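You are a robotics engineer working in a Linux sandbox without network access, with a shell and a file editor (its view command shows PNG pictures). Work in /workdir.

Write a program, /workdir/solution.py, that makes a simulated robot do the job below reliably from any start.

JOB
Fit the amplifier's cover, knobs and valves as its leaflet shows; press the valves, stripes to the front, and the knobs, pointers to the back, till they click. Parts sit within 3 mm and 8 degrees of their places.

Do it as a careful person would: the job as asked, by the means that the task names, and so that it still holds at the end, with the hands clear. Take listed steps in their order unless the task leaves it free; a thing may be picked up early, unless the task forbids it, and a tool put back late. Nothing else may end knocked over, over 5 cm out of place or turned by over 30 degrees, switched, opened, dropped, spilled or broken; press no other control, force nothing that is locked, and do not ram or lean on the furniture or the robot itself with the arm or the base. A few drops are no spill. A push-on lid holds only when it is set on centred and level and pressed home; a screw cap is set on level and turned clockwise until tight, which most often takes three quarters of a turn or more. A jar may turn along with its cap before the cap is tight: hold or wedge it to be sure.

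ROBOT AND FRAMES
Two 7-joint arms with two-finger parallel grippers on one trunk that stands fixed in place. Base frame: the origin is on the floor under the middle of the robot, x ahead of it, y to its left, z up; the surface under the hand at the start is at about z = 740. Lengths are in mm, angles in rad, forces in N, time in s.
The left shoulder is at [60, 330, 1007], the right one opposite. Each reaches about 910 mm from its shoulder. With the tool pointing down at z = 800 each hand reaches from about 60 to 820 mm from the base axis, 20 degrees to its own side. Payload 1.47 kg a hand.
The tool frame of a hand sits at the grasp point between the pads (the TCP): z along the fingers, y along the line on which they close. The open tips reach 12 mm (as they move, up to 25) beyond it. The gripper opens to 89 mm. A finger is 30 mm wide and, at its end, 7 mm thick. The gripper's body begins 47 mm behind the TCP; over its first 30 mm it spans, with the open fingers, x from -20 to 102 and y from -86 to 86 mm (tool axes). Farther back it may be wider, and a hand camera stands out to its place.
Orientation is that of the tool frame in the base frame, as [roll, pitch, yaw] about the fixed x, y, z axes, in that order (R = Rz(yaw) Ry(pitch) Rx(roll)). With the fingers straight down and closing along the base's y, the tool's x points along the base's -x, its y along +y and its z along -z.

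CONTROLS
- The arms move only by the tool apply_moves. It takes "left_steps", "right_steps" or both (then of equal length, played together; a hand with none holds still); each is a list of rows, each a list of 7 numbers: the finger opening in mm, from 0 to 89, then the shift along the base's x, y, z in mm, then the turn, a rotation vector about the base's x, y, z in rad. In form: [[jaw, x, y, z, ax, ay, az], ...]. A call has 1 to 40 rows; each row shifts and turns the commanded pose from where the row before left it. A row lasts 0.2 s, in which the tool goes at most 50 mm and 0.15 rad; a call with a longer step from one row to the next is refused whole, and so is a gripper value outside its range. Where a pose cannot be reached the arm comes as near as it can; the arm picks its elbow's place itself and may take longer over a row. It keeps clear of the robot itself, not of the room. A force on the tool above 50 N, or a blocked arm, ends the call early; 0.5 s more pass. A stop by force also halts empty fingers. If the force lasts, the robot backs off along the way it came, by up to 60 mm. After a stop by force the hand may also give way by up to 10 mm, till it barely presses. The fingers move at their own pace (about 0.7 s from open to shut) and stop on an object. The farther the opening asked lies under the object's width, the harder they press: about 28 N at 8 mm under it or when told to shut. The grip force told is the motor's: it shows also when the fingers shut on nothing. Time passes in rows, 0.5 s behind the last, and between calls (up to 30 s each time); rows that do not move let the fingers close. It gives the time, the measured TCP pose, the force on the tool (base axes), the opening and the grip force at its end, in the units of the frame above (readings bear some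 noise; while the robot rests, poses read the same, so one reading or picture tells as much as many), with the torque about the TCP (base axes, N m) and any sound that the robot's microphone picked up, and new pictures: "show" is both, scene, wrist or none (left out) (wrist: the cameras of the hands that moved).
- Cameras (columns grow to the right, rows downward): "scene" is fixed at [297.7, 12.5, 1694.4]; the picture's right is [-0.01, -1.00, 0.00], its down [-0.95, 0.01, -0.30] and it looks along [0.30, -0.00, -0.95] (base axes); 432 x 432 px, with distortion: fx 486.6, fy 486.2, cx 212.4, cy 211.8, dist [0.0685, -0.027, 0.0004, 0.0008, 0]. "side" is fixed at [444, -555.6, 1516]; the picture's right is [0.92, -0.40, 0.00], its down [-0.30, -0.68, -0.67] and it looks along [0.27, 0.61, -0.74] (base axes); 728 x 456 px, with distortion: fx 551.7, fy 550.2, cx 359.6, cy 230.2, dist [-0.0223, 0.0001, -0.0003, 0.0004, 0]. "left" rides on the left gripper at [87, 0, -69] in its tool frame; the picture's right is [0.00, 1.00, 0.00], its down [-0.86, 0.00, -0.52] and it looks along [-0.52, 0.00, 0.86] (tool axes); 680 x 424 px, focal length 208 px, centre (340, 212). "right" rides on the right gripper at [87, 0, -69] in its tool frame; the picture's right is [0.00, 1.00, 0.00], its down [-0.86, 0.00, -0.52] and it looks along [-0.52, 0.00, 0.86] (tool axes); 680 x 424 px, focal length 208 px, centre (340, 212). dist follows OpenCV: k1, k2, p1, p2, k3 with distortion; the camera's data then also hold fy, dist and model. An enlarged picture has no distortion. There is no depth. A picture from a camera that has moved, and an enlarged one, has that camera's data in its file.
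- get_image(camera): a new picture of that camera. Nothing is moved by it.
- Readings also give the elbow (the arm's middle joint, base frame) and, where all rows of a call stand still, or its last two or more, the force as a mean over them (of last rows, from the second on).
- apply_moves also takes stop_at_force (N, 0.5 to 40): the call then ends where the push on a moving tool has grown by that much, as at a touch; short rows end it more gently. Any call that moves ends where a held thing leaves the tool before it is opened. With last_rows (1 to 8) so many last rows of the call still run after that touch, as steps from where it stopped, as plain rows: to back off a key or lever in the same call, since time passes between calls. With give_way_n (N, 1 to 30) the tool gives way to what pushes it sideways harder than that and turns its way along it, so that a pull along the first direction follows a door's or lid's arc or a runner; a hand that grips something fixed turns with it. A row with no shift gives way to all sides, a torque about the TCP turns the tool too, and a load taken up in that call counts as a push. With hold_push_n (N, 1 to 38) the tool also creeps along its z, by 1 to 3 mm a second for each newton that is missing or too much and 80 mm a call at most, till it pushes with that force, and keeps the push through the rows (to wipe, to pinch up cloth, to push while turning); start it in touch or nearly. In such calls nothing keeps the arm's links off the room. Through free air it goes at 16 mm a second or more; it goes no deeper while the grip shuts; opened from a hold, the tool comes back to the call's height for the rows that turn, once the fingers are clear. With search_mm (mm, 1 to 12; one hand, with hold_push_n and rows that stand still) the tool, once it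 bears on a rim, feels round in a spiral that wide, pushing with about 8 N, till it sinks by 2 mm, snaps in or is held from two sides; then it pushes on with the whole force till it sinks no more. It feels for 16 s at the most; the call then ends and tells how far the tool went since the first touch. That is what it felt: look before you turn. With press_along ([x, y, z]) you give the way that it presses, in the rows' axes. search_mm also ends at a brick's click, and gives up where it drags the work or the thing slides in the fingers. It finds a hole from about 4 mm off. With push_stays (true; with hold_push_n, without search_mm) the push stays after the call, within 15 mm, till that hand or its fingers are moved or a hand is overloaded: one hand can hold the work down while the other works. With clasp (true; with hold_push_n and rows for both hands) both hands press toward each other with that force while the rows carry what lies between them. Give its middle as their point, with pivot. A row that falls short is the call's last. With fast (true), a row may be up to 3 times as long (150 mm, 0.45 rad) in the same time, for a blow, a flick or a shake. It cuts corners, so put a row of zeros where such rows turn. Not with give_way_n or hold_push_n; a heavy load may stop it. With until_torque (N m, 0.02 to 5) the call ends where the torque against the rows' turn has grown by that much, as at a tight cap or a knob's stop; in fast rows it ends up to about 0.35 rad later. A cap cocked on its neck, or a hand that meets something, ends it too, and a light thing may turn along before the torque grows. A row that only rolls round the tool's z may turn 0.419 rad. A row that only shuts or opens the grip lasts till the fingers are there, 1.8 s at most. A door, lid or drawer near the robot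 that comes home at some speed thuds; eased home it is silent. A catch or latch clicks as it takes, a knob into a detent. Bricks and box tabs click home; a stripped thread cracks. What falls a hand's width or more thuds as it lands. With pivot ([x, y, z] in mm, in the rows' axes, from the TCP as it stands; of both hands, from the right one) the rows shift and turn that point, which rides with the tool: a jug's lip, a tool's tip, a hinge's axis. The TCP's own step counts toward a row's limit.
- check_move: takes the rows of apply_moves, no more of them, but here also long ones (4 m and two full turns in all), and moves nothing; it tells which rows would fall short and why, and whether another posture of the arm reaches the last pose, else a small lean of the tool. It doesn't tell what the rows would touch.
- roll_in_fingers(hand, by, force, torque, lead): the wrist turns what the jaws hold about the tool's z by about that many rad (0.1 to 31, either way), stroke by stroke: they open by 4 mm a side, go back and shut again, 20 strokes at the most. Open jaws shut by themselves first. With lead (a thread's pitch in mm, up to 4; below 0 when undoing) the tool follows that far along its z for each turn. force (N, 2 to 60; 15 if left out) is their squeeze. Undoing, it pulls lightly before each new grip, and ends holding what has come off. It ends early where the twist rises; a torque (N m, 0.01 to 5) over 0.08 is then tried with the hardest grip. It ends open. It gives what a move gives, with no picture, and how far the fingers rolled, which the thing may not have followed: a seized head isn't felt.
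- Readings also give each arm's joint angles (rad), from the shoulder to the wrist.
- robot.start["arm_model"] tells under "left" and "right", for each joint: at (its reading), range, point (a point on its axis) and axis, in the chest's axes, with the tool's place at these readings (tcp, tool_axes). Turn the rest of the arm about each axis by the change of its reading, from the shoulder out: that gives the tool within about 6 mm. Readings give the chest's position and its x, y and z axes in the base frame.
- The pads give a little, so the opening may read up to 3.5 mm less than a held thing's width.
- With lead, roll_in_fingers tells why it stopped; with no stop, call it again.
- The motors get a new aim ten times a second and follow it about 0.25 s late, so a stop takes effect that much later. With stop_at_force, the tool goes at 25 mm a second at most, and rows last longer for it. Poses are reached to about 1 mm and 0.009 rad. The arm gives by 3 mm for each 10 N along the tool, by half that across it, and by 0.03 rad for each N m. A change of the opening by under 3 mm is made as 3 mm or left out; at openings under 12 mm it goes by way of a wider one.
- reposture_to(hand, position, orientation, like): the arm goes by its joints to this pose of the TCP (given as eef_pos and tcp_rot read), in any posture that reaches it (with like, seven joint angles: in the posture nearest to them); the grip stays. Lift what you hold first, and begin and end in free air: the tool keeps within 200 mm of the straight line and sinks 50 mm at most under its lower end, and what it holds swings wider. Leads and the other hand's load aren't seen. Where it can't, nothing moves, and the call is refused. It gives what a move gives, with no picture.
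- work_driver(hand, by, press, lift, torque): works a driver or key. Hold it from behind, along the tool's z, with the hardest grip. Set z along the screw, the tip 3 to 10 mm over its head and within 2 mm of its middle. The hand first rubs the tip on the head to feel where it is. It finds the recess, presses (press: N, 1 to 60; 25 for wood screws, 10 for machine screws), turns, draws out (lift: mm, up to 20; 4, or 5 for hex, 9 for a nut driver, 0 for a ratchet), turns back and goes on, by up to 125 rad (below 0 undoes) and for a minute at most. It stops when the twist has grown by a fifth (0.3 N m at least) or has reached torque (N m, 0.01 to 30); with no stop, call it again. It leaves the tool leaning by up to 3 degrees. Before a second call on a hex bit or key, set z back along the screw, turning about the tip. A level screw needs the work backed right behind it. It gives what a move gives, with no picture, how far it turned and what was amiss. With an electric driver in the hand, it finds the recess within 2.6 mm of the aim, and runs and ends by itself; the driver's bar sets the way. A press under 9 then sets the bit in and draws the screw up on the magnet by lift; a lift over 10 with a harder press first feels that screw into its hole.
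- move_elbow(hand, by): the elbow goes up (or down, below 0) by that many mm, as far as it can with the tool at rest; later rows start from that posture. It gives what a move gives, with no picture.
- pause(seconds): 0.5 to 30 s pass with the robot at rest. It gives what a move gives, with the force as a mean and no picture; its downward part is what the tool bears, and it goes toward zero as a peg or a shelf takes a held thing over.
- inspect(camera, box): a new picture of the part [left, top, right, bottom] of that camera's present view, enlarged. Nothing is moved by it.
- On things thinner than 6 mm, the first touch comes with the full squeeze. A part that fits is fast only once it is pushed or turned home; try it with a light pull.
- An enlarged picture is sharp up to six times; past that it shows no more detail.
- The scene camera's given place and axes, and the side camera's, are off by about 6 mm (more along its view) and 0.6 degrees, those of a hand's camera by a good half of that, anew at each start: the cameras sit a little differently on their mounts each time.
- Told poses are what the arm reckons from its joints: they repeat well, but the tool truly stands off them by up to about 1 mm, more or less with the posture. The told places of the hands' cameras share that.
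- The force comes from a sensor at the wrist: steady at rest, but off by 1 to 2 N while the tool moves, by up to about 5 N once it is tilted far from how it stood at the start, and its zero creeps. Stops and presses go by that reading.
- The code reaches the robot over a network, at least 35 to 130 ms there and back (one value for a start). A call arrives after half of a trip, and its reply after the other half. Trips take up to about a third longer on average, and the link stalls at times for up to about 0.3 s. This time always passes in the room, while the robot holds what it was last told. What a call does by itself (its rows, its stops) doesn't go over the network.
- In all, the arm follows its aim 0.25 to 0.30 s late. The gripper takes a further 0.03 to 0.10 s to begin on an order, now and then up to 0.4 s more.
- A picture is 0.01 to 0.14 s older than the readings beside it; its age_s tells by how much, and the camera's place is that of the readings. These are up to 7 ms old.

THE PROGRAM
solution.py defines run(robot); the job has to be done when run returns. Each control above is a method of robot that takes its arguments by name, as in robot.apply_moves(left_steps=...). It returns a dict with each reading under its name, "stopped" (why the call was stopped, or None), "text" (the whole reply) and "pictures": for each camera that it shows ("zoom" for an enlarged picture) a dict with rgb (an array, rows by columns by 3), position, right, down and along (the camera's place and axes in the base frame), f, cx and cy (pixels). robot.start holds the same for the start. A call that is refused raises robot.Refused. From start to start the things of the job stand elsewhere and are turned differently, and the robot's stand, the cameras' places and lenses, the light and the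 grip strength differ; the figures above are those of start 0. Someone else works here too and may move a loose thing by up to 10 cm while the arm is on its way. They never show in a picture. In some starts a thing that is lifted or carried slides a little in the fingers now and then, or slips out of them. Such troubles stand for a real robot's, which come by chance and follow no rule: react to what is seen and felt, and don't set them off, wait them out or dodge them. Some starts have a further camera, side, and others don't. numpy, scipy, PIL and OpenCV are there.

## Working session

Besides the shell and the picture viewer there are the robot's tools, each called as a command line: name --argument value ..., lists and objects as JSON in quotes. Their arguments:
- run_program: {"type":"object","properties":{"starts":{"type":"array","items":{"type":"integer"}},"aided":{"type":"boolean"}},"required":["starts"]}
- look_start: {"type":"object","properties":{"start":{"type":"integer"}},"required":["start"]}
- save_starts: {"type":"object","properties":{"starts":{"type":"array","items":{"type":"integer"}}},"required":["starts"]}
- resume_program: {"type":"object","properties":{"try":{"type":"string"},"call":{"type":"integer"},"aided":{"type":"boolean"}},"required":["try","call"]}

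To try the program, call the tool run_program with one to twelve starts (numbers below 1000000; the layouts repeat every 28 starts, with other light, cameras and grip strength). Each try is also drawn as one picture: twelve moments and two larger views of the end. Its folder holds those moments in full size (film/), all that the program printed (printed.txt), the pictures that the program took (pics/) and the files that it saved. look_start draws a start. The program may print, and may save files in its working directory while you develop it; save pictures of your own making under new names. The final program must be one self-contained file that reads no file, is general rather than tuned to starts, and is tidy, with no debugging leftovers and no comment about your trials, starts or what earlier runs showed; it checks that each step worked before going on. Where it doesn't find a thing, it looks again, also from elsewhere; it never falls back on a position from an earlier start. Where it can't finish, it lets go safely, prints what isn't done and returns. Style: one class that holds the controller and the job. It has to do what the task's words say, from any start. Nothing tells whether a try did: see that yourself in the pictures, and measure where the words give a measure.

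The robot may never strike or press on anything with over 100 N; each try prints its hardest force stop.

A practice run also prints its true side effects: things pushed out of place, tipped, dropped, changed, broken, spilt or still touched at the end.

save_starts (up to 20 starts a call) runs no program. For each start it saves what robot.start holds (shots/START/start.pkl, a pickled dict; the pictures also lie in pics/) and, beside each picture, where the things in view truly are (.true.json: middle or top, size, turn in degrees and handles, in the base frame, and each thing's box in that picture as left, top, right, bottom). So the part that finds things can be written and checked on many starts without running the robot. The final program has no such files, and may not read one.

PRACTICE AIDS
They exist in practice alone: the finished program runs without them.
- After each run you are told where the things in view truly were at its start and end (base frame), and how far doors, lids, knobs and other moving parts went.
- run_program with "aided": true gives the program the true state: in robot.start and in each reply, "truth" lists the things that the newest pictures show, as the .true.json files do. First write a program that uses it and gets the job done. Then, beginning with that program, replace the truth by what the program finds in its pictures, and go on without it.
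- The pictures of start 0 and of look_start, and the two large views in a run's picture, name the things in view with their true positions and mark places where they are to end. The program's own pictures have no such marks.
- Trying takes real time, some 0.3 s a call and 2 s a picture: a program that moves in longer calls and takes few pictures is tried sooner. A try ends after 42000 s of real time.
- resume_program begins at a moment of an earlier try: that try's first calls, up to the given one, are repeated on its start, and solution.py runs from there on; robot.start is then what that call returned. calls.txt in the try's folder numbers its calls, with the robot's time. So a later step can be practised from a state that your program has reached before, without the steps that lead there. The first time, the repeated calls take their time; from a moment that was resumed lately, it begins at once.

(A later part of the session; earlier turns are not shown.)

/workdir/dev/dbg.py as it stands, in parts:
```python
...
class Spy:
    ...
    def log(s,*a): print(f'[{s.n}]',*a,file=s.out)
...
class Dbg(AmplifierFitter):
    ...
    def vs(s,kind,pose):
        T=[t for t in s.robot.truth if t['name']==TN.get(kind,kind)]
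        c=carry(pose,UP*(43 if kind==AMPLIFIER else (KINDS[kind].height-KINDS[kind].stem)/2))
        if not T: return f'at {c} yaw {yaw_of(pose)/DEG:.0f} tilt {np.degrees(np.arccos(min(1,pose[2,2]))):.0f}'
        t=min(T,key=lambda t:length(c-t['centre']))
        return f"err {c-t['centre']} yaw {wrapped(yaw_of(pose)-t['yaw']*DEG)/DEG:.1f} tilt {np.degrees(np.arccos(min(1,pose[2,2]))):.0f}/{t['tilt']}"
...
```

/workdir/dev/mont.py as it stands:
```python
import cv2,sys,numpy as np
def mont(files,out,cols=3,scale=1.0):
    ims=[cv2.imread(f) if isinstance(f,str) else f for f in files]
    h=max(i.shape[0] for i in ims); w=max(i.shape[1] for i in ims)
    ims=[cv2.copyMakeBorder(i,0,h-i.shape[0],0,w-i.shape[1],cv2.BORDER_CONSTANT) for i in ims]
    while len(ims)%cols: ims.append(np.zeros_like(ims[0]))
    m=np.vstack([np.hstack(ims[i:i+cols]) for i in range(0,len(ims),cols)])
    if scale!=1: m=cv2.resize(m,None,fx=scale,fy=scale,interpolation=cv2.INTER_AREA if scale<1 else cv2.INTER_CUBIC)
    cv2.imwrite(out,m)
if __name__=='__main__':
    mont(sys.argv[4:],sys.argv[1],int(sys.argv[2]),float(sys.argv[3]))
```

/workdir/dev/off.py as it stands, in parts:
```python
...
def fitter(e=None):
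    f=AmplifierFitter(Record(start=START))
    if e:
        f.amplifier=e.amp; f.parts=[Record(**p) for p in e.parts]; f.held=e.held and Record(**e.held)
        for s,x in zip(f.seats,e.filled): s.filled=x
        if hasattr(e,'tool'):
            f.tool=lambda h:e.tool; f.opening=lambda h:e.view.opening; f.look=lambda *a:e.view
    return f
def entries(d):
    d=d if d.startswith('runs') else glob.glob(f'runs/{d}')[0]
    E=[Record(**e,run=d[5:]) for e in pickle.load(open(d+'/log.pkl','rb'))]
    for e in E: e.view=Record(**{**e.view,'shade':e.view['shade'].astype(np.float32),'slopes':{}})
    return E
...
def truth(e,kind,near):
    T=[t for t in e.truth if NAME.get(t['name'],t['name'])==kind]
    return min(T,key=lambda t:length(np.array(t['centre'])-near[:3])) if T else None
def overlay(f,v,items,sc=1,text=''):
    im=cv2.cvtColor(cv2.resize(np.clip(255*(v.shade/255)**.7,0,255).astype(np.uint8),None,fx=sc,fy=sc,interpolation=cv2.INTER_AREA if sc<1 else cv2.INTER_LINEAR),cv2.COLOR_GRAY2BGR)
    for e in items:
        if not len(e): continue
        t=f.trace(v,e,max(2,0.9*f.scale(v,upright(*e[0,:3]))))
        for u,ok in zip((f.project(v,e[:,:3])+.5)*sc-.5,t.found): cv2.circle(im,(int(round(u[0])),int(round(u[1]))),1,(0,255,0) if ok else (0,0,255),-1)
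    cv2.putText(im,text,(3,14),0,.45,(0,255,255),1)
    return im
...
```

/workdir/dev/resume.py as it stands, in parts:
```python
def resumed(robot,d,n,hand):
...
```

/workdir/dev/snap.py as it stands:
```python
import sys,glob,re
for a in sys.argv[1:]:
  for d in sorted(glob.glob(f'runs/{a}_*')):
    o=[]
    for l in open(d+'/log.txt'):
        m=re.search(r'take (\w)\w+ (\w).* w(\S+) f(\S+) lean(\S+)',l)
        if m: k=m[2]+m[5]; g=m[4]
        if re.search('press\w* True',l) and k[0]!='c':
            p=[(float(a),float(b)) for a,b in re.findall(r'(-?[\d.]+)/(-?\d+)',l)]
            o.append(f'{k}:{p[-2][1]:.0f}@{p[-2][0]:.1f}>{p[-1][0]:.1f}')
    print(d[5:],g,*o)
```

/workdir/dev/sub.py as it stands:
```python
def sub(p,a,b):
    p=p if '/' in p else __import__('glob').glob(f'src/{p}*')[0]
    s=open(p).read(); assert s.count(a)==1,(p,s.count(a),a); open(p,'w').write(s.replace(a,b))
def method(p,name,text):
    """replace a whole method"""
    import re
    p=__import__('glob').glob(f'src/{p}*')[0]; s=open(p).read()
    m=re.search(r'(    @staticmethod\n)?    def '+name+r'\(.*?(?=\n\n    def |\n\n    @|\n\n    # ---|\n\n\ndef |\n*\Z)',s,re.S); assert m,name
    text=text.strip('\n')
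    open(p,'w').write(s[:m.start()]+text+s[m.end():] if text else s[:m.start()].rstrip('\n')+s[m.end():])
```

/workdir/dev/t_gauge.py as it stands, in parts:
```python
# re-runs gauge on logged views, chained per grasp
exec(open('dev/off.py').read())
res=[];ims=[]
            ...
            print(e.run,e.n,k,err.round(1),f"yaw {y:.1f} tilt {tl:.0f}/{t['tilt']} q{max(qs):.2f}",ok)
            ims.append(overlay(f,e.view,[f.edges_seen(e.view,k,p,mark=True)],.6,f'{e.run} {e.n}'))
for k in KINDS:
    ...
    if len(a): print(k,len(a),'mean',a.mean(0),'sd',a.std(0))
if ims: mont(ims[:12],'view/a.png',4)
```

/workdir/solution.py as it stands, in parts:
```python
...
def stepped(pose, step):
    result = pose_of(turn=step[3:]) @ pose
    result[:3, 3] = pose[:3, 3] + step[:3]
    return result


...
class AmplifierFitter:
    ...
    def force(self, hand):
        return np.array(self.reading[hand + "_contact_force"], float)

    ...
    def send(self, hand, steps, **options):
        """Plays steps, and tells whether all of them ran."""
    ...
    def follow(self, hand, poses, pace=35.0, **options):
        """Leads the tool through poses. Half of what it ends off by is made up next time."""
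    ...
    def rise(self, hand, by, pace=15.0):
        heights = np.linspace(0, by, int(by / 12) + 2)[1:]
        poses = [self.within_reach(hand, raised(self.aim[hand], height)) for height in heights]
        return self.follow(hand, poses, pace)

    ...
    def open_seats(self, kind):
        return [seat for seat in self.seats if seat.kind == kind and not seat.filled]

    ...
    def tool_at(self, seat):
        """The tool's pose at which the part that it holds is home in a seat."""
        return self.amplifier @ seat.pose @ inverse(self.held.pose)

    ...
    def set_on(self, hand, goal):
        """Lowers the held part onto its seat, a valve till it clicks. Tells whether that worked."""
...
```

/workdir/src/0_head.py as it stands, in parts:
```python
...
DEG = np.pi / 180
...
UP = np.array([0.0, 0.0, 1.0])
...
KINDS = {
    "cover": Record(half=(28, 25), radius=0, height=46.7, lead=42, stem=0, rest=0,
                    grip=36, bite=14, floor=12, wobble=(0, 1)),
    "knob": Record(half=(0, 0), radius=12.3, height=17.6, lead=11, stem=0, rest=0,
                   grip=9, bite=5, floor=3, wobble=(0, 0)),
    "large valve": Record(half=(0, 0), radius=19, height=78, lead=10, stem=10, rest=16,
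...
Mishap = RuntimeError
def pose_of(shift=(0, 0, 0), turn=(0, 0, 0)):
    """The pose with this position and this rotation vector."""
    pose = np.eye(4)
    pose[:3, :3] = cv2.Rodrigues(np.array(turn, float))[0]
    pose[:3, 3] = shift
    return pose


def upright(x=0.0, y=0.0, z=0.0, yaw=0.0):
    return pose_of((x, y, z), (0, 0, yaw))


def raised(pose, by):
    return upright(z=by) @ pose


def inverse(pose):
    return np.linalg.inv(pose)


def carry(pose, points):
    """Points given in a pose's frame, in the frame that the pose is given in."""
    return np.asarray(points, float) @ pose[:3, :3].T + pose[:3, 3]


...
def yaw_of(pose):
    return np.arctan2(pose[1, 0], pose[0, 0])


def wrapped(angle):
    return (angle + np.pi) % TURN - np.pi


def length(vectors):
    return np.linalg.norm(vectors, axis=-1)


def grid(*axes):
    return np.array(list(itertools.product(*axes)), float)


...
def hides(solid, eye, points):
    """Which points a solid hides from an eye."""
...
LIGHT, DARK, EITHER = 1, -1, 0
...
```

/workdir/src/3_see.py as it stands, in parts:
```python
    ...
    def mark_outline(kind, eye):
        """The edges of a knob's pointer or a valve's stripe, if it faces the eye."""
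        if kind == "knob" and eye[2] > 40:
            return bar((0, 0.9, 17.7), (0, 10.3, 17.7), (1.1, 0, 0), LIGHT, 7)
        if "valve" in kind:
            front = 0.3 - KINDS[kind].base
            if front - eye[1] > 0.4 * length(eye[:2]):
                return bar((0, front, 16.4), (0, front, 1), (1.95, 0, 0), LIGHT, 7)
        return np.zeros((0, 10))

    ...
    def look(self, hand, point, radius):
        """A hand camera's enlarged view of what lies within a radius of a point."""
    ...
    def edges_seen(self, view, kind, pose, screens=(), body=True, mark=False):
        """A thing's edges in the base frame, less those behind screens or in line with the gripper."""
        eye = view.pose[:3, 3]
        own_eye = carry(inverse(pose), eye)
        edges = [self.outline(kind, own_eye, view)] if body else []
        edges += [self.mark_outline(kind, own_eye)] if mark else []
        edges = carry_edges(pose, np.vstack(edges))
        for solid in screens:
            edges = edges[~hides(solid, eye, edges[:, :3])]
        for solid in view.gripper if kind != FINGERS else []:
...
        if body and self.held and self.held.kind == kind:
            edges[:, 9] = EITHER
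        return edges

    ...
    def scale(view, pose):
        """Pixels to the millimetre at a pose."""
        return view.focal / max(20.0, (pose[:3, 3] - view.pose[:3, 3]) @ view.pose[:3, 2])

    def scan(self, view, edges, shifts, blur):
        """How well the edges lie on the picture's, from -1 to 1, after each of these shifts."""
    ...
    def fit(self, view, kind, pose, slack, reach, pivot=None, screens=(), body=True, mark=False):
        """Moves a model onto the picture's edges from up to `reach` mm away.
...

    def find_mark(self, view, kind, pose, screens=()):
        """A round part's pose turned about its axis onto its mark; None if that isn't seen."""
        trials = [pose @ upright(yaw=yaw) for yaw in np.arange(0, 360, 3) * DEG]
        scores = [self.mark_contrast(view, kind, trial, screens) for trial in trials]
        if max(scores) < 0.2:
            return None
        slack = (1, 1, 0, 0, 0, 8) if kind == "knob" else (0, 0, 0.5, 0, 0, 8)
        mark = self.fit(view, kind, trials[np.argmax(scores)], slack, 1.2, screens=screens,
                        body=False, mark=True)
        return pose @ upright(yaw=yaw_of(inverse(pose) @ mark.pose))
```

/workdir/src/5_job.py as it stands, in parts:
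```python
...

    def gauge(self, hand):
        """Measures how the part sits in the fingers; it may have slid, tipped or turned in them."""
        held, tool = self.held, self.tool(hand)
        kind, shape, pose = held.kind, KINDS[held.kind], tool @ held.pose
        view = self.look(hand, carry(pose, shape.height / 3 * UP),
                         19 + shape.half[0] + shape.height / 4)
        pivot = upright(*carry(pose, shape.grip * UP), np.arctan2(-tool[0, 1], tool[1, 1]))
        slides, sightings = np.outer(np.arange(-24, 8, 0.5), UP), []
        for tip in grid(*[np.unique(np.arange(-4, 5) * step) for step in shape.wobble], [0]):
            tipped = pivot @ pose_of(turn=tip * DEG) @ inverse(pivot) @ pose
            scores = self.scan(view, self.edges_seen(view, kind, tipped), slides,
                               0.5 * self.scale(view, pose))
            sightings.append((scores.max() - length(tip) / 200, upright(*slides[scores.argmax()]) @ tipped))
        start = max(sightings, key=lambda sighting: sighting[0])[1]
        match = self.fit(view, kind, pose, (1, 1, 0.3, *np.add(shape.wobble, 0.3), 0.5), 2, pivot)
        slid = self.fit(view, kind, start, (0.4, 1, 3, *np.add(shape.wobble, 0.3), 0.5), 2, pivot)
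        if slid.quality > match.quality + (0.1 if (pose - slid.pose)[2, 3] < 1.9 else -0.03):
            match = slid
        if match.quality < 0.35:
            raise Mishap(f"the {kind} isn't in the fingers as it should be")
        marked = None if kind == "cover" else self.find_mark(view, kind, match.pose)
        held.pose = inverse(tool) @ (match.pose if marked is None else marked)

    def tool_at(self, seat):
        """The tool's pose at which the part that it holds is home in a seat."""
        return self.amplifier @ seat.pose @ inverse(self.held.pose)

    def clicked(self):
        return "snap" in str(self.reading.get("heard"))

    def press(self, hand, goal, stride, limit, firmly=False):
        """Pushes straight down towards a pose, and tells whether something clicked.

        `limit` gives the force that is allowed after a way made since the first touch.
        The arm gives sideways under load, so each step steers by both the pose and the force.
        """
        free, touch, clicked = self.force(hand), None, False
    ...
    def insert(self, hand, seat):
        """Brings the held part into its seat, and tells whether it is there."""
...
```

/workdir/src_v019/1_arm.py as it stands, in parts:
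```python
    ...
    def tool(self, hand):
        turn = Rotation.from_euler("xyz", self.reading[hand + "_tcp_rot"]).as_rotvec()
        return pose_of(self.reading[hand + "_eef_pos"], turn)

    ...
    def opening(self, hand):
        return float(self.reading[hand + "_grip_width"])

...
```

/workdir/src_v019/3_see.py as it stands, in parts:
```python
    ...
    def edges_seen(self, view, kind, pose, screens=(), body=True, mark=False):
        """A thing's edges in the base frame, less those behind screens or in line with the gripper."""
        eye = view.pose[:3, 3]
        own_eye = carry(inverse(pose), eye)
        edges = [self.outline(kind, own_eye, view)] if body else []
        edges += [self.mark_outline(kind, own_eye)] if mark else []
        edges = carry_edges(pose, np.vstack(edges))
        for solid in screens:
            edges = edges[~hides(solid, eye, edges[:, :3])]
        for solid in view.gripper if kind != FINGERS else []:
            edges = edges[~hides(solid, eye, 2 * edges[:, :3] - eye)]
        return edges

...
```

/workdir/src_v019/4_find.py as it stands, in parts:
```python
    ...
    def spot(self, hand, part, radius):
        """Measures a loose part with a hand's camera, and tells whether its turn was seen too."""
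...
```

```bash
cd /workdir
python3 - <<'E'
import sys; sys.path.insert(0,'dev')
from sub import *
sub('3_','''            edges = edges[~hides(solid, eye, 2 * edges[:, :3] - eye)]
''','''            beyond = edges[:, :3] + (edges[:, :3] - eye) * (kind != "cover")
            edges = edges[~hides(solid, eye, beyond)]
''')
E
python3 dev/t_gauge.py 019_start9 015_start1 015_start0 013_start12 | grep cover; cat > dev/t_k2.py <<'E'
exec(open('dev/off.py').read())
ims=[]
for d,n in (('019_start9',41),('015_start1',41),('015_start0',46),('019_start8',236),('019_start6',353),('019_start3',386)):
    e=min([e for e in entries(d) if e.caller=='gauge'],key=lambda e:abs(e.n-n)); f=fitter(e)
    if n>300: f.held.pose=inverse(e.tool)@raised(e.tool@f.held.pose,20)
    f.gauge(e.hand)
    ims.append(overlay(f,e.view,[f.edges_seen(e.view,f.held.kind,e.tool@f.held.pose,mark=True)],.7,f'{e.run} {e.n}'))
mont(ims,'view/a.png',3)
E
python3 dev/t_k2.py
```

```text
019_start9 41 cover [-3.2  0.2 -4.9] yaw -0.4 tilt 4/0 q0.75 
019_start9 46 cover [-3.8 -0.1 -5.1] yaw -0.6 tilt 2/4 q0.78 
cover 7 mean [-1.29 -0.28 -1.99 -0.53  0.31  0.88  0.07] sd [1.45 0.37 1.96 0.29 1.9  0.08 0.01]
```

View /workdir/view/a.png

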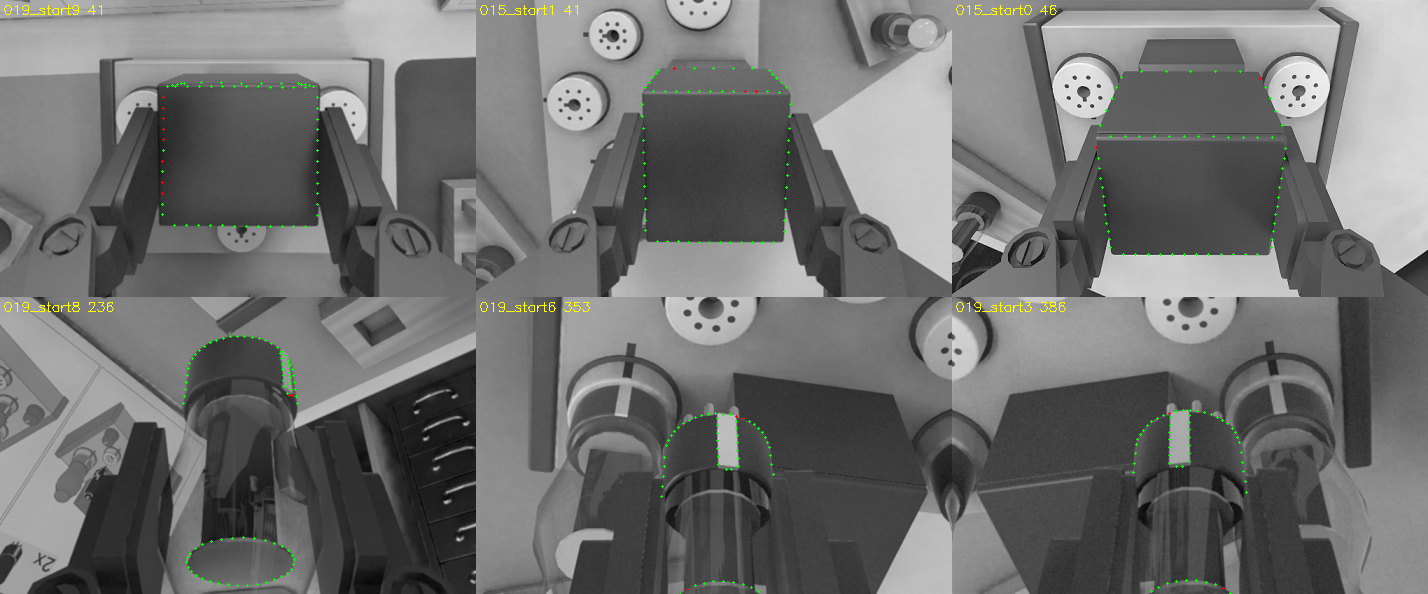

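```bash
cd /workdir && python3 - <<'E'
import sys; sys.path.insert(0,'dev')
from sub import *
method('5_','gauge','''
    def gauge(self, hand):
        """Measures how the part sits in the fingers; it may have slid, tipped or turned in them."""
        self.check_grip(hand)
        held, tool = self.held, self.tool(hand)
        kind, shape, pose = held.kind, KINDS[held.kind], tool @ held.pose
        view = self.look(hand, carry(pose, shape.height / 3 * UP),
                         19 + shape.half[0] + shape.height / 4)
        pivot = upright(*carry(pose, shape.grip * UP), np.arctan2(-tool[0, 1], tool[1, 1]))
        tipping = np.add(shape.wobble, 0.3)
        match = self.fit(view, kind, pose, (1, 1, 0.3, *tipping, 0.5), 2, pivot)
        slid = self.fit(view, kind, self.likeliest_slide(view, kind, pose, pivot),
                        (0.4, 1, 3, *tipping, 0.5), 2, pivot)
        if slid.quality > match.quality + (0.1 if (pose - slid.pose)[2, 3] < 1.9 else -0.03):
            match = slid
        if match.quality < 0.35:
            raise Mishap(f"the {kind} isn't in the fingers as it should be")
        marked = None if kind == "cover" else self.find_mark(view, kind, match.pose)
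        held.pose = inverse(tool) @ (match.pose if marked is None else marked)

    def likeliest_slide(self, view, kind, pose, pivot):
        """The pose that fits best of those which a held part can have slid or tipped into."""
        slides = grid(np.arange(-3, 4), [0], np.arange(-24, 8, 0.5))
        doubt = np.abs(slides[:, 0]) / (10 + 3 * np.abs(slides[:, 2]))
        slides, sightings = slides @ pivot[:3, :3].T, []
        for tip in grid(*[np.unique(np.arange(-4, 5) * step) for step in KINDS[kind].wobble], [0]):
            tipped = pivot @ pose_of(turn=tip * DEG) @ inverse(pivot) @ pose
            scores = self.scan(view, self.edges_seen(view, kind, tipped), slides,
                               0.5 * self.scale(view, pose)) - doubt - length(tip) / 200
            sightings.append((scores.max(), upright(*slides[scores.argmax()]) @ tipped))
        return max(sightings, key=lambda sighting: sighting[0])[1]

    def check_grip(self, hand):
        if self.opening(hand) < 12:
            raise Mishap(f"the {self.held.kind} has slipped out of the fingers")
''')
E
python3 dev/t_gauge.py 019 015 013 | grep -v "start[36] [34].. small"; cat > dev/t_k.py <<'E'
exec(open('dev/off.py').read())
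R=[]
for d in sorted(glob.glob('runs/01[59]*')):
  if not os.path.exists(d+'/log.pkl'): continue
  for e in entries(d):
    f=fitter(e)
    try:
      if e.caller=='gauge' and 'valve' in f.held.kind:
        f.gauge(e.hand); k=f.held.kind; p=f.find_mark(e.view,k,e.tool@f.held.pose)
      elif e.caller=='spot':
        part=min(f.parts,key=lambda p:length(p.pose[:3,3]-e.point)); k=part.kind
        p=part.pose if 'valve' in k and f.spot(e.hand,part,6) else None
        if p is not None: p=part.pose
      else: continue
    except Mishap: continue
    e.view.slopes={}
    if p is None: continue
    t=truth(e,k,p[:3,3]); eye=carry(inverse(p),e.view.pose[:3,3]); R.append((KINDS[k].base,e.caller=='gauge',eye[0]/-eye[1],wrapped(yaw_of(p)-t['yaw']*DEG)))
R=np.array(R)
for b in (16,14,11.5):
  for g in (0,1):
    a=R[(R[:,0]==b)&(R[:,1]==g)]; s=a[:,2]@a[:,3]/(a[:,2]@a[:,2]); print(b,g,len(a),'dr',round(-s*b,2),'sd',a[:,3].std()/DEG,(a[:,3]-s*a[:,2]).std()/DEG,[(round(np.degrees(np.arctan(x))),round(y/DEG,1)) for x,y in a[abs(a[:,2])>1][:,2:]])
E
python3 dev/t_k.py
```

```text
019_start12 343 small valve [ 0.9 -0.3  3.5] yaw -0.5 tilt 5/0 q0.75 
019_start8 236 large valve [-0.2 -0.2 -0.4] yaw -2.9 tilt 1/0 q0.95 
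019_start8 241 large valve [-0.1 -0.4 -0.2] yaw -3.8 tilt 0/1 q0.94 
cover 33 mean [-0.25  0.03 -0.57 -0.06  0.35  0.86  0.1 ] sd [0.41 0.58 0.4  0.41 0.58 0.08 0.  ]
knob 59 mean [0.04 0.   0.39 0.05 0.13 0.95 0.15] sd [0.52 0.58 0.46 0.6  0.36 0.04 0.  ]
large valve 51 mean [-0.01  0.06 -0.07 -0.29  0.09  0.93  0.5 ] sd [0.39 0.58 0.42 0.86 0.61 0.04 0.02]
small valve 48 mean [ 0.04 -0.04  0.18  0.07  0.06  0.83  0.17] sd [0.6  0.46 0.64 0.56 1.21 0.14 0.01]
rectifier valve 13 mean [-0.03 -0.22  0.14  0.91  0.03  0.88  0.17] sd [0.5  0.59 0.34 0.7  0.78 0.06 0.01]
16 0 36 dr 0.42 sd 0.9816422922944461 0.5262771620096377 [(-45, np.float64(1.9)), (57, np.float64(-0.7)), (55, np.float64(-2.9)), (56, np.float64(-3.4)), (52, np.float64(-2.3))]
16 1 18 dr 0.68 sd 1.0671110329988749 0.2842256041300179 [(54, np.float64(-3.0)), (54, np.float64(-3.8))]
14 0 13 dr 0.45 sd 1.241849250509639 0.31041919109433175 [(57, np.float64(-3.3))]
14 1 11 dr 0.36 sd 0.6333863472269682 0.6582927006172665 []
11.5 0 34 dr 0.33 sd 0.8068435691274081 0.2962608142866844 [(-47, np.float64(1.3)), (48, np.float64(-1.7)), (-46, np.float64(1.8))]
11.5 1 36 dr 4.99 sd 10.019233914252561 6.560895976497113 [(52, np.float64(-60.8))]
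```

```bash
cd /workdir && python3 - <<'E'
import sys; sys.path.insert(0,'dev')
from sub import *
sub('3_','front = 0.3 - KINDS[kind].base','front = -KINDS[kind].base - 0.15')
sub('3_','def find_mark(self, view, kind, pose, screens=()):','def find_mark(self, view, kind, pose, screens=(), within=180):')
sub('3_','np.arange(0, 360, 3) * DEG]\n        scores = [self.mark','np.arange(-within, within, 3) * DEG]\n        scores = [self.mark')
sub('5_','self.find_mark(view, kind, match.pose)\n        held','self.find_mark(view, kind, match.pose, within=27)\n        held')
sub('5_','''        slid = self.fit(view, kind, self.likeliest_slide(view, kind, pose, pivot),
                        (0.4, 1, 3, *tipping, 0.5), 2, pivot)
        if slid.quality > match.quality + (0.1 if (pose - slid.pose)[2, 3] < 1.9 else -0.03):
            match = slid
''','''        for start in self.likely_slides(view, kind, pose, pivot):
            slid = self.fit(view, kind, start, (0.4, 1, 3, *tipping, 0.5), 2, pivot)
            if slid.quality > match.quality + (0.1 if (match.pose - slid.pose)[2, 3] < 1.9 else -0.03):
                match = slid
''')
sub('5_','''likeliest_slide(self, view, kind, pose, pivot):
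        """The pose that fits best of those which a held part can have slid or tipped into."""''','''likely_slides(self, view, kind, pose, pivot):
        """The poses that fit best of those which a held part can have slid or tipped into."""''')
sub('5_','''        return max(sightings, key=lambda sighting: sighting[0])[1]''','''        return [pose for _, pose in sorted(sightings, key=lambda sighting: -sighting[0])[:5]]''')
E
python3 dev/t_gauge.py 019 015 013 | grep -v "start[36] [34].. small"
```

```text
015_start1 180 large valve [ 0.4 -0.5  0.3] yaw -3.5 tilt 0/0 q0.94 
015_start1 183 large valve [-0.1 -0.4 -0. ] yaw -3.7 tilt 0/0 q0.97 
cover 33 mean [-0.24  0.02 -0.59 -0.06  0.48  0.89  0.16] sd [0.42 0.59 0.45 0.4  0.63 0.08 0.  ]
knob 59 mean [0.04 0.   0.39 0.05 0.13 0.95 0.09] sd [0.52 0.58 0.46 0.6  0.36 0.04 0.  ]
large valve 51 mean [-0.01  0.06 -0.07 -0.36  0.09  0.93  0.51] sd [0.39 0.58 0.42 0.91 0.61 0.04 0.01]
small valve 48 mean [ 0.02  0.3  -1.08  0.42  1.38  0.85  0.19] sd [0.58 1.08 3.86 1.32 4.73 0.13 0.01]
rectifier valve 13 mean [-0.03 -0.22  0.14 -0.23  0.03  0.89  0.19] sd [0.5  0.58 0.34 0.52 0.77 0.05 0.01]
```

```bash
cd /workdir && python3 - <<'E'
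import sys; sys.path.insert(0,'dev')
from sub import *
sub('5_','''            if slid.quality > match.quality + (0.1 if (match.pose - slid.pose)[2, 3] < 1.9 else -0.03):
                match = slid
''','''            slid.quality += np.interp((pose - slid.pose)[2, 3], (1.5, 2, 4, 20), (-0.1, 0.03, 0, -0.1))
            match = max(match, slid, key=lambda match: match.quality)
''')
E
python3 dev/t_gauge.py 019 015 013 | cut -c1-100; cat dev/resume.py dev/e1.py; grep -n "large\|gauge\|set_on\|seated" runs/019_start5/log.txt | cut -c1-120 | sed -n 14,32p
```

```text
015_start1 180 large valve [ 0.4 -0.5  0.3] yaw -3.5 tilt 0/0 q0.94 
015_start1 183 large valve [-0.1 -0.4 -0. ] yaw -3.7 tilt 0/0 q0.97 
019_start3 386 small valve [  0.5   2.4 -11. ] yaw 4.4 tilt 12/2 q0.61 
019_start3 409 small valve [  0.1   2.8 -11.8] yaw 3.3 tilt 15/4 q0.62 
019_start3 429 small valve [ -0.    5.2 -17.4] yaw 6.4 tilt 27/1 q0.58 
019_start3 448 small valve [  0.6   3.4 -13.7] yaw 2.4 tilt 19/4 q0.63 
019_start6 353 small valve [-0.7 -0.7 -0.1] yaw 0.9 tilt 0/2 q0.56 
019_start6 376 small valve [-1.   0.3  0.5] yaw 0.9 tilt 2/3 q0.56 
019_start6 395 small valve [-0.6 -0.9  0.7] yaw 1.1 tilt 6/7 q0.58 
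019_start6 418 small valve [-0.6 -0.7  0.4] yaw 1.1 tilt 5/7 q0.60 
019_start6 441 small valve [-0.8 -0.3 -0.2] yaw 1.1 tilt 2/4 q0.58 
cover 33 mean [-0.25  0.02 -0.58 -0.06  0.48  0.89  0.16] sd [0.42 0.6  0.45 0.4  0.62 0.08 0.  ]
knob 59 mean [0.04 0.   0.39 0.05 0.13 0.95 0.09] sd [0.52 0.58 0.46 0.6  0.36 0.04 0.  ]
large valve 51 mean [-0.01  0.06 -0.07 -0.36  0.09  0.93  0.51] sd [0.39 0.58 0.42 0.91 0.61 0.04 0.
small valve 48 mean [ 0.    0.32 -1.06  0.43  1.36  0.84  0.19] sd [0.59 1.08 3.84 1.35 4.68 0.13 0.
rectifier valve 13 mean [-0.03 -0.22  0.14 -0.23  0.03  0.89  0.19] sd [0.5  0.58 0.34 0.52 0.77 0.0

def resumed(robot,d,n,hand):
    E=[e for e in pickle.load(open(f'/workdir/runs/{d}/log.pkl','rb')) if e['n']<=n]
    st=pickle.load(open(f'/workdir/shots/{int(d.split("start")[1])%28}/start.pkl','rb'))
    now=dict(robot.start); spy=Spy(robot); spy.start=st; f=Dbg(spy); f.reading=robot.pause(seconds=0.5)
    f.aim={h:f.tool(h) for h in SIDES}
    for e in E:
        if 'hand' in e: f.mounts[e['hand']]=inverse(e['tool'])@e['view']['pose']; f.calibrated.add(e['hand'])
    e=E[-1]; f.amplifier=e['amp']; f.parts=[Record(**p) for p in e['parts']]; f.held=e['held'] and Record(**e['held'])
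    for s,x in zip(f.seats,e['filled']): s.filled=x
    f.working_hand=hand; f.jaw[hand]=0 if f.held else f.opening(hand)
    return f

def run(robot):
    h='right'; f=resumed(robot,'015_start3',98,h)
    knob=f.tool(h)@f.held.pose
    def y(s): f.look(h,knob[:3,3],30); print(s,f.vs('knob',knob),f.force(h))
    y('held'); f.aim[h]=raised(f.tool(h),-4); f.follow(h,[f.tool(h)]); y('unl'); f.let_go(h); y('open'); f.rise(h,25); y('up'); f.set_jaw(h,0)
    pts=carry(f.tool(h),[(x,0,f.fingertip(0)) for x in (-15,15)]); low=pts[pts[:,2].argmin()]
    top=carry(knob,16.3*UP); goal=upright(*(top-low))@f.tool(h)
    f.feel_to(h,raised(goal,1)); free=f.force(h)
    def p(s): print(s,step_between(goal,f.tool(h))[:3],f.force(h),f.reading.get('heard'),str(f.reading['stopped'])[:70])
    for i in range(20):
        F=f.force(h)-free
        if F[2]>24: break
        f.nudge(h,upright(*F[:2]/4)@goal,-3)
        if i%3==0: y(i)
    p('loop'); off=step_between(f.tool(h),f.aim[h]); print(off[:3],off[3:]/DEG)
    f.send(h,[np.zeros(6)]*12,hold_push_n=38,press_along=list(off[:3]/length(off[:3]))); p(38)
    print(f.reading['right_mean force'])
    f.follow(h,[f.tool(h)],pace=4); p('unload')
    f.rise(h,60); y('end')
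46:[186] seated_pose err [-1.2  1.5  0.2] yaw -1.1 tilt 0/0 off [ 0.2  0.4  2.1  0.3 -0.  -0.5] q0.95 
50:[210] spot left large valve True err [0.3 0.5 0. ] yaw -0.2 tilt 0/0 q0.88 
51:[213] spot left large valve False err [ 0.1 -0.2  0. ] yaw 154.0 tilt 0/0 q0.91 
52:[217] spot left large valve True err [ 0.2 -1.1  0. ] yaw -0.2 tilt 0/0 q0.81 
53:[222] spot left large valve True err [0.1 0.5 0. ] yaw -0.1 tilt 0/0 q0.87 
54:[226] take left large valve w37.6 f27.7 lean0 side-0 wind42 t344  
55:[230] gauge err [-0.7 -0.5 -0.2] yaw 0.2 tilt 1/0 change [-0.6  0.3 -0.1 -0.  -0.7  0.1] w37.6 q0.95 
58:[235] gauge err [ 0.1 -0.5 -0. ] yaw 0.2 tilt 0/1 change [-0. -0.  0. -0. -0.  0.] w37.6 q0.86 
61:[259] set_on True  
62:[262] seated_pose err [ 0.4 -1.  -0.4] yaw 0.4 tilt 0/0 off [ 0.4 -0.7 -0.4 -0.3 -0.2  0.3] q0.90 
63:[266] spot left large valve True err [ 0.3 -1.1  0. ] yaw 0.3 tilt 0/0 q0.78 
64:[269] take left large valve w37.6 f27.3 lean0 side-0 wind308 t401  
65:[272] gauge err [ 0.4 -1.1 -0. ] yaw -0.2 tilt 1/1 change [-0.3 -0.3 -0.2  0.4 -0.6  0.4] w37.6 q0.97 
68:[277] gauge err [ 0.2 -0.4  0.2] yaw -0.1 tilt 0/1 change [ 0.  -0.  -0.   0.  -0.1 -0. ] w37.6 q0.90 
71:[299] set_on True  
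72:[302] seated_pose err [ 0.4 -0.7 -0.1] yaw 0.4 tilt 1/0 off [ 0.3 -0.4 -0.1 -0.4 -0.3  0.2] q0.98 
78:[327] gauge err [-0.4  0.7 -0.4] yaw 0.0 tilt 1/0 change [-0.5 -0.2 -0.2  0.1 -0.7  0.2] w20.8 q0.83 
81:[331] gauge err [-1.1  0.2 -6. ] yaw 0.1 tilt 1/0 change [-0.5 -0.4  6.3 -0.  -0.5 -0. ] w20.8 q0.39 
84:[356] set_on True  
```

```bash
cd /workdir && cat > dev/e1.py <<'E'

def run(robot):
    h='left'; f=resumed(robot,'019_start5',235,h)
    seat=min(f.open_seats('large valve'),key=lambda s:length((f.tool_at(s)-f.tool(h))[:2,3]))
    home=f.amplifier@seat.pose
    def y(s): f.look(h,home[:3,3]+20*UP,40); print(s,f.vs('large valve',home),f.force(h),f.reading.get(h+'_ft_torque'))
    f.gauge(h)
    for yaw in (18,11):
        goal=home@upright(yaw=yaw*DEG)@inverse(f.held.pose)
        ok=f.set_on(h,goal); y(f'set {yaw} {ok}')
        if ok: break
        f.rise(h,15,3.0)
    if ok:
        f.follow(h,[stepped(f.aim[h],np.r_[0,0,0,0,0,-yaw*DEG])]); y('twisted')
        for i in range(12):
            f.send(h,[np.r_[0,0,2,0,0,0]]); print(round(f.tool(h)[2,3]-goal[2,3],1),f.force(h),f.reading.get('heard'),end='|')
        y('pulled'); f.gauge(h); ok=f.set_on(h,f.tool_at(seat)); y(f'again {ok}')
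E
cat src/*.py dev/dbg.py dev/resume.py dev/e1.py > solution.py
```

```text
(no output)
```

resume_program --try "019_start5" --call 235 --aided true

```text
start 5: the program ran to its end; ended at 434 s after 85 calls; force stops 0; side effects: va large0 is still touched; picture: runs/020_start5/film.png
truly, at the start (base frame, mm): valve amplifier middle [503.0, 93.0, 783.0], turned 179.0 degrees; transformer cover middle [659.0, 9.0, 763.0], turned 64.0 degrees; large valve middle [685.0, 211.0, 790.0], turned -59.0 degrees; large valve middle [537.0, 236.0, 790.0], turned -154.0 degrees; rectifier valve middle [611.0, 223.0, 782.0], turned -129.0 degrees; small valve middle [493.0, -95.0, 777.0], turned -39.0 degrees; small valve middle [433.0, -96.0, 777.0], turned -124.0 degrees; control knob middle [627.0, -186.0, 749.0], turned -154.0 degrees; control knob middle [595.0, -119.0, 749.0], turned -29.0 degrees; gauze panel middle [512.0, -300.0, 787.0], turned -90.0 degrees; short valve holder middle [463.0, -95.0, 748.0], turned -89.0 degrees; gauze panel middle [554.0, -300.0, 787.0], turned -90.0 degrees; gauze panel middle [596.0, -300.0, 787.0], turned -90.0 degrees; gauze panel middle [638.0, -300.0, 787.0], turned -90.0 degrees; panel holder middle [575.0, -300.0, 748.0], turned -90.0 degrees; thumb nut middle [469.0, -420.0, 748.0], turned -90.0 degrees
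truly, at the end (base frame, mm): valve amplifier middle [503.0, 93.0, 783.0], turned 179.0 degrees; transformer cover middle [503.0, 56.0, 807.0], turned -1.0 degrees; large valve middle [564.0, 62.0, 829.0], turned 179.0 degrees; large valve middle [537.0, 236.0, 790.0], turned -154.0 degrees; rectifier valve middle [611.0, 223.0, 782.0], turned -129.0 degrees; small valve middle [493.0, -95.0, 777.0], turned -39.0 degrees; small valve middle [433.0, -96.0, 777.0], turned -124.0 degrees; control knob middle [434.0, 140.0, 793.0], turned -178.0 degrees; control knob middle [574.0, 138.0, 793.0], turned 178.0 degrees; long valve holder middle [611.0, 223.0, 748.0], turned -99.0 degrees; short valve holder middle [463.0, -95.0, 748.0], turned -89.0 degrees; thumb nut middle [469.0, -490.0, 748.0], turned -90.0 degrees; thumb nut middle [469.0, -420.0, 748.0], turned -90.0 degrees; leaflet middle [885.0, 44.0, 873.0], turned -93.0 degrees; cheese safe frame middle [578.0, -455.0, 797.0], turned -90.0 degrees; gauze panel middle [512.0, -300.0, 787.0], turned -90.0 degrees
set 18 True err [ 0.  -0.5  0. ] yaw -17.8 tilt 0/0 [ 0.6 -0.2  0.5] [-0.01, -0.08, -0.02]
twisted err [ 0.  -0.5  0. ] yaw 0.2 tilt 0/0 [0.2 0.1 0. ] [0.0, -0.02, -0.02]
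0.1 [ 1.4 -0.7 -4.4] None|0.1 [ 0.4  0.3 -8.8] None|1.6 [  1.2  -0.5 -12.5] None|3.1 [ -0.1   0.5 -12.6] None|9.0 [0.8 0.3 0. ] pop|11.9 [ 0.   0.  -0.4] None|13.6 [-0.3  0.2 -0.5] None|15.9 [-0.2  0.1 -0.6] None|17.6 [ 0.  -0.1 -0.6] None|19.6 [-0.1 -0.3 -0.7] None|21.6 [ 0.  -0.3 -0.8] None|23.9 [-0.3 -0.2 -0.4] None|pulled err [  0.   -0.5 -24. ] yaw 0.2 tilt 0/1 [-0.3 -0.2 -0.4] [0.04, -0.06, -0.03]
again True err [ 0.  -0.5  0. ] yaw 0.2 tilt 0/0 [-0.6 -0.1 -2.5] [0.0, -0.06, -0.02]
```

```bash
cd /workdir
python3 dev/snap.py 019; grep -h "seated_pose" runs/019_*/log.txt | awk 'NR%1==0' | sed -E 's/.*off//' | awk '{print}' | tr -d '[]' | awk '{printf "%s/%s/%s ", $3,$6,$7} END{print ""}'; for d in runs/019_*; do grep -m1 "press " $d/log.txt | sed -E 's/.* ([^ ]+ [^ ]+ [^ ]+ [^ ]+ end)/\1/'; done; grep -A2 -B2 "^\[121\] press" runs/019_start8/log.txt; grep -ho " f[0-9.]* " runs/019_*/log.txt | sort | sed -n '1p;$p'
```

```text
-1.4/0.1/q0.98 0.2/0.3/q0.93 0.6/-0.2/q0.86 -0.1/0./q0.84 -0.1/-0./q0.90 0.9/0.8/q0.97 0.8/0.1/q0.89 -0./0.5/q0.91 -0.9/0.6/q0.98 2.2/2.1/q0.91 1.9/-0.6/q0.88 -0.2/0.8/q0.94 -0.3/0./q0.90 0.3/-1.2/q0.97 0./-0.4/q1.00 -1.1/-0./q0.90 0.1/0.4/q0.91 1.8/1.2/q0.95 0.4/0./q0.95 -0.3/-0./q0.90 -0.7/-0.6/q0.90 1.8/-3.5/q0.89 1.6/-0.3/q0.86 0.2/0./q0.86 -1.1/-0./q1.00 2.6/-0.1/q0.89 2.1/-0.5/q0.95 -0.4/0.3/q0.90 -0.1/0.2/q0.98 0./0.4/q0.92 0./-0.1/q0.97 -0.1/0.9/q0.79 -1.4/-0.1/q0.98 1.1/-0.2/q0.80 0.6/-0.3/q0.91 -0./-0.2/q0.81 -0.1/0.1/q0.95 -0.7/0.2/q0.95 2./-2.9/q0.88 1.7/-0.2/q0.95 0.3/0./q0.90 -0.1/0./q0.90 0.4/-0.3/q0.95 0./0.7/q0.95 0./-0.3/q0.94 -1.1/0./q0.98 1.4/-2.3/q0.93 1.9/0.5/q0.89 0.2/0.1/q0.89 -0.1/0./q0.84 0.6/0.2/q0.94 0.9/-0.8/q0.97 0.6/0./q0.89 
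2.9/0 -0.6/-0 -0.9/2 -1.0/9 end [ 0.   0.1 -1.  -3.9 -4.8  9. ]  
5.2/-1 2.4/-0 -0.1/0 -0.2/5 end [ 0.2 -0.5 -0.2 -1.8  0.4  5.3]  
2.1/-1 -0.2/-1 -0.2/3 -0.1/7 end [ 0.5 -0.2 -0.1 -2.9 -2.8  6.8]  
2.8/-0 -0.1/0 0.0/4 -0.3/6 end [ 0.5 -0.3 -0.3 -1.7 -1.2  6.3]  
2.6/-1 -0.2/-0 -0.6/4 -0.6/9 end [ 1.  -0.2 -0.6 -3.2  1.1  9.4]  
6.0/-0 2.4/-1 -0.3/-1 -0.5/6 end [ 0.2 -0.2 -0.5 -3.5 -3.3  6.4]  
6.0/-2 3.0/-2 0.2/-1 -0.3/5 end [ 0.1  0.2 -0.3 -1.  -0.3  5.3]  
2.0/-1 -0.5/1 -0.6/4 -0.6/6 end [ 0.7 -1.  -0.6  1.2 -0.7  6.4]  
42.1/1 39.8/1 38.6/4 38.4/8 end [-0.1 -0.3 38.4 -0.1  0.6  7.5]  
[108] locate_amplifier err [ 0.8 -0.5  0. ] yaw -0.1 tilt 0/0 [696.78, 70.5] q0.51 
[109] gauge err [ 0.7  0.3 -0.3] yaw 3.7 tilt 1/2 change [-0.  -0.1 -0.1  0.  -1.2 -0. ] w24.4 q0.89 
[121] press False 13.3/0 11.4/1 10.7/2 10.7/4 10.7/7 end [ 0.1 -0.2 10.7 -3.3  2.7  6.8]  
[121] set_on False  
[125] locate_amplifier err [ 0.7 -0.8  0. ] yaw -0.1 tilt 0/0 [696.75, 70.24] q0.70 
 f25.2 
 f28.8 /workdir/dev/snap.py:8: SyntaxWarning: invalid escape sequence '\w'
  if re.search('press\w* True',l) and k[0]!='c':
Traceback (most recent call last):
  File "/workdir/dev/snap.py", line 10, in <module>
    o.append(f'{k}:{p[-2][1]:.0f}@{p[-2][0]:.1f}>{p[-1][0]:.1f}')
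                    ~^^^^
IndexError: list index out of range
```

```bash
cd /workdir && cat > dev/snap.py <<'E'
import sys,glob,re
for d in sorted(glob.glob(f'runs/{sys.argv[1]}_*')):
    o=[]
    for l in open(d+'/log.txt'):
        m=re.search(r'take \w+ (\w)',l)
        if m: k=m[1]
        if 'press True' in l and k!='c':
            p=[(float(a),float(b)) for a,b in re.findall(r'(-?[\d.]+)/(-?\d+)',l)]
            if len(p)<2: o.append(k+':?'); continue
            t=next((h for h,f in p if f>1.8),p[-1][0]); e=max([f for h,f in p if t-h<=2.2])
            o.append(f'{k}:{p[-2][1]:.0f}' if k=='k' else f'{k}:t{t:.1f},e{e:.0f},s{p[-2][1]:.0f}')
    print(d[5:],*o)
E
python3 dev/snap.py 019; grep -h "press True" runs/019_*/log.txt | awk 'NF<14' ; grep -B3 -A3 "press True [^ ]* end" runs/019_*/log.txt | cut -c1-220
```

```text
019_start10 k:18 k:25 l:t8.5,e6,s19 l:t8.8,e6,s19 s:t8.2,e5,s15 s:t8.7,e5,s13 r:t8.5,e7,s19
019_start12 k:20 k:19 l:t9.1,e4,s19 l:t8.6,e7,s19 s:t8.8,e6,s14 s:t7.9,e6,s15
019_start3 k:29 k:17 l:t8.3,e6,s20 l:t8.5,e6,s20
019_start4 k:24 k:23 l:t8.3,e6,s20
019_start5 k:17 k:20 l:t8.6,e6,s19 l:t8.2,e6,s19 s:t2.8,e7,s15 s:t8.2,e6,s13 r:t8.8,e5,s18
019_start6 k:19 k:15 l:t8.6,e6,s18 l:t8.7,e6,s19
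019_start7 k:14 k:15 l:t8.9,e6,s19 l:t8.6,e5,s18 s:t8.5,e5,s14 s:t7.8,e6,s14 r:t8.7,e6,s17
019_start8 k:18 k:21 l:t9.3,e6,s19 l:t8.6,e6,s20 s:t8.7,e5,s15 s:t9.3,e5,s15 r:t8.7,e6,s18
019_start9
[126] press True 3.4/18 2.5/20 end [ 0.7  0.1  2.5  1.4 -5.1 19.6]  
[175] press True 2.9/15 1.8/19 end [-0.  -0.4  1.8 -5.1 -4.8 19.4]  
```

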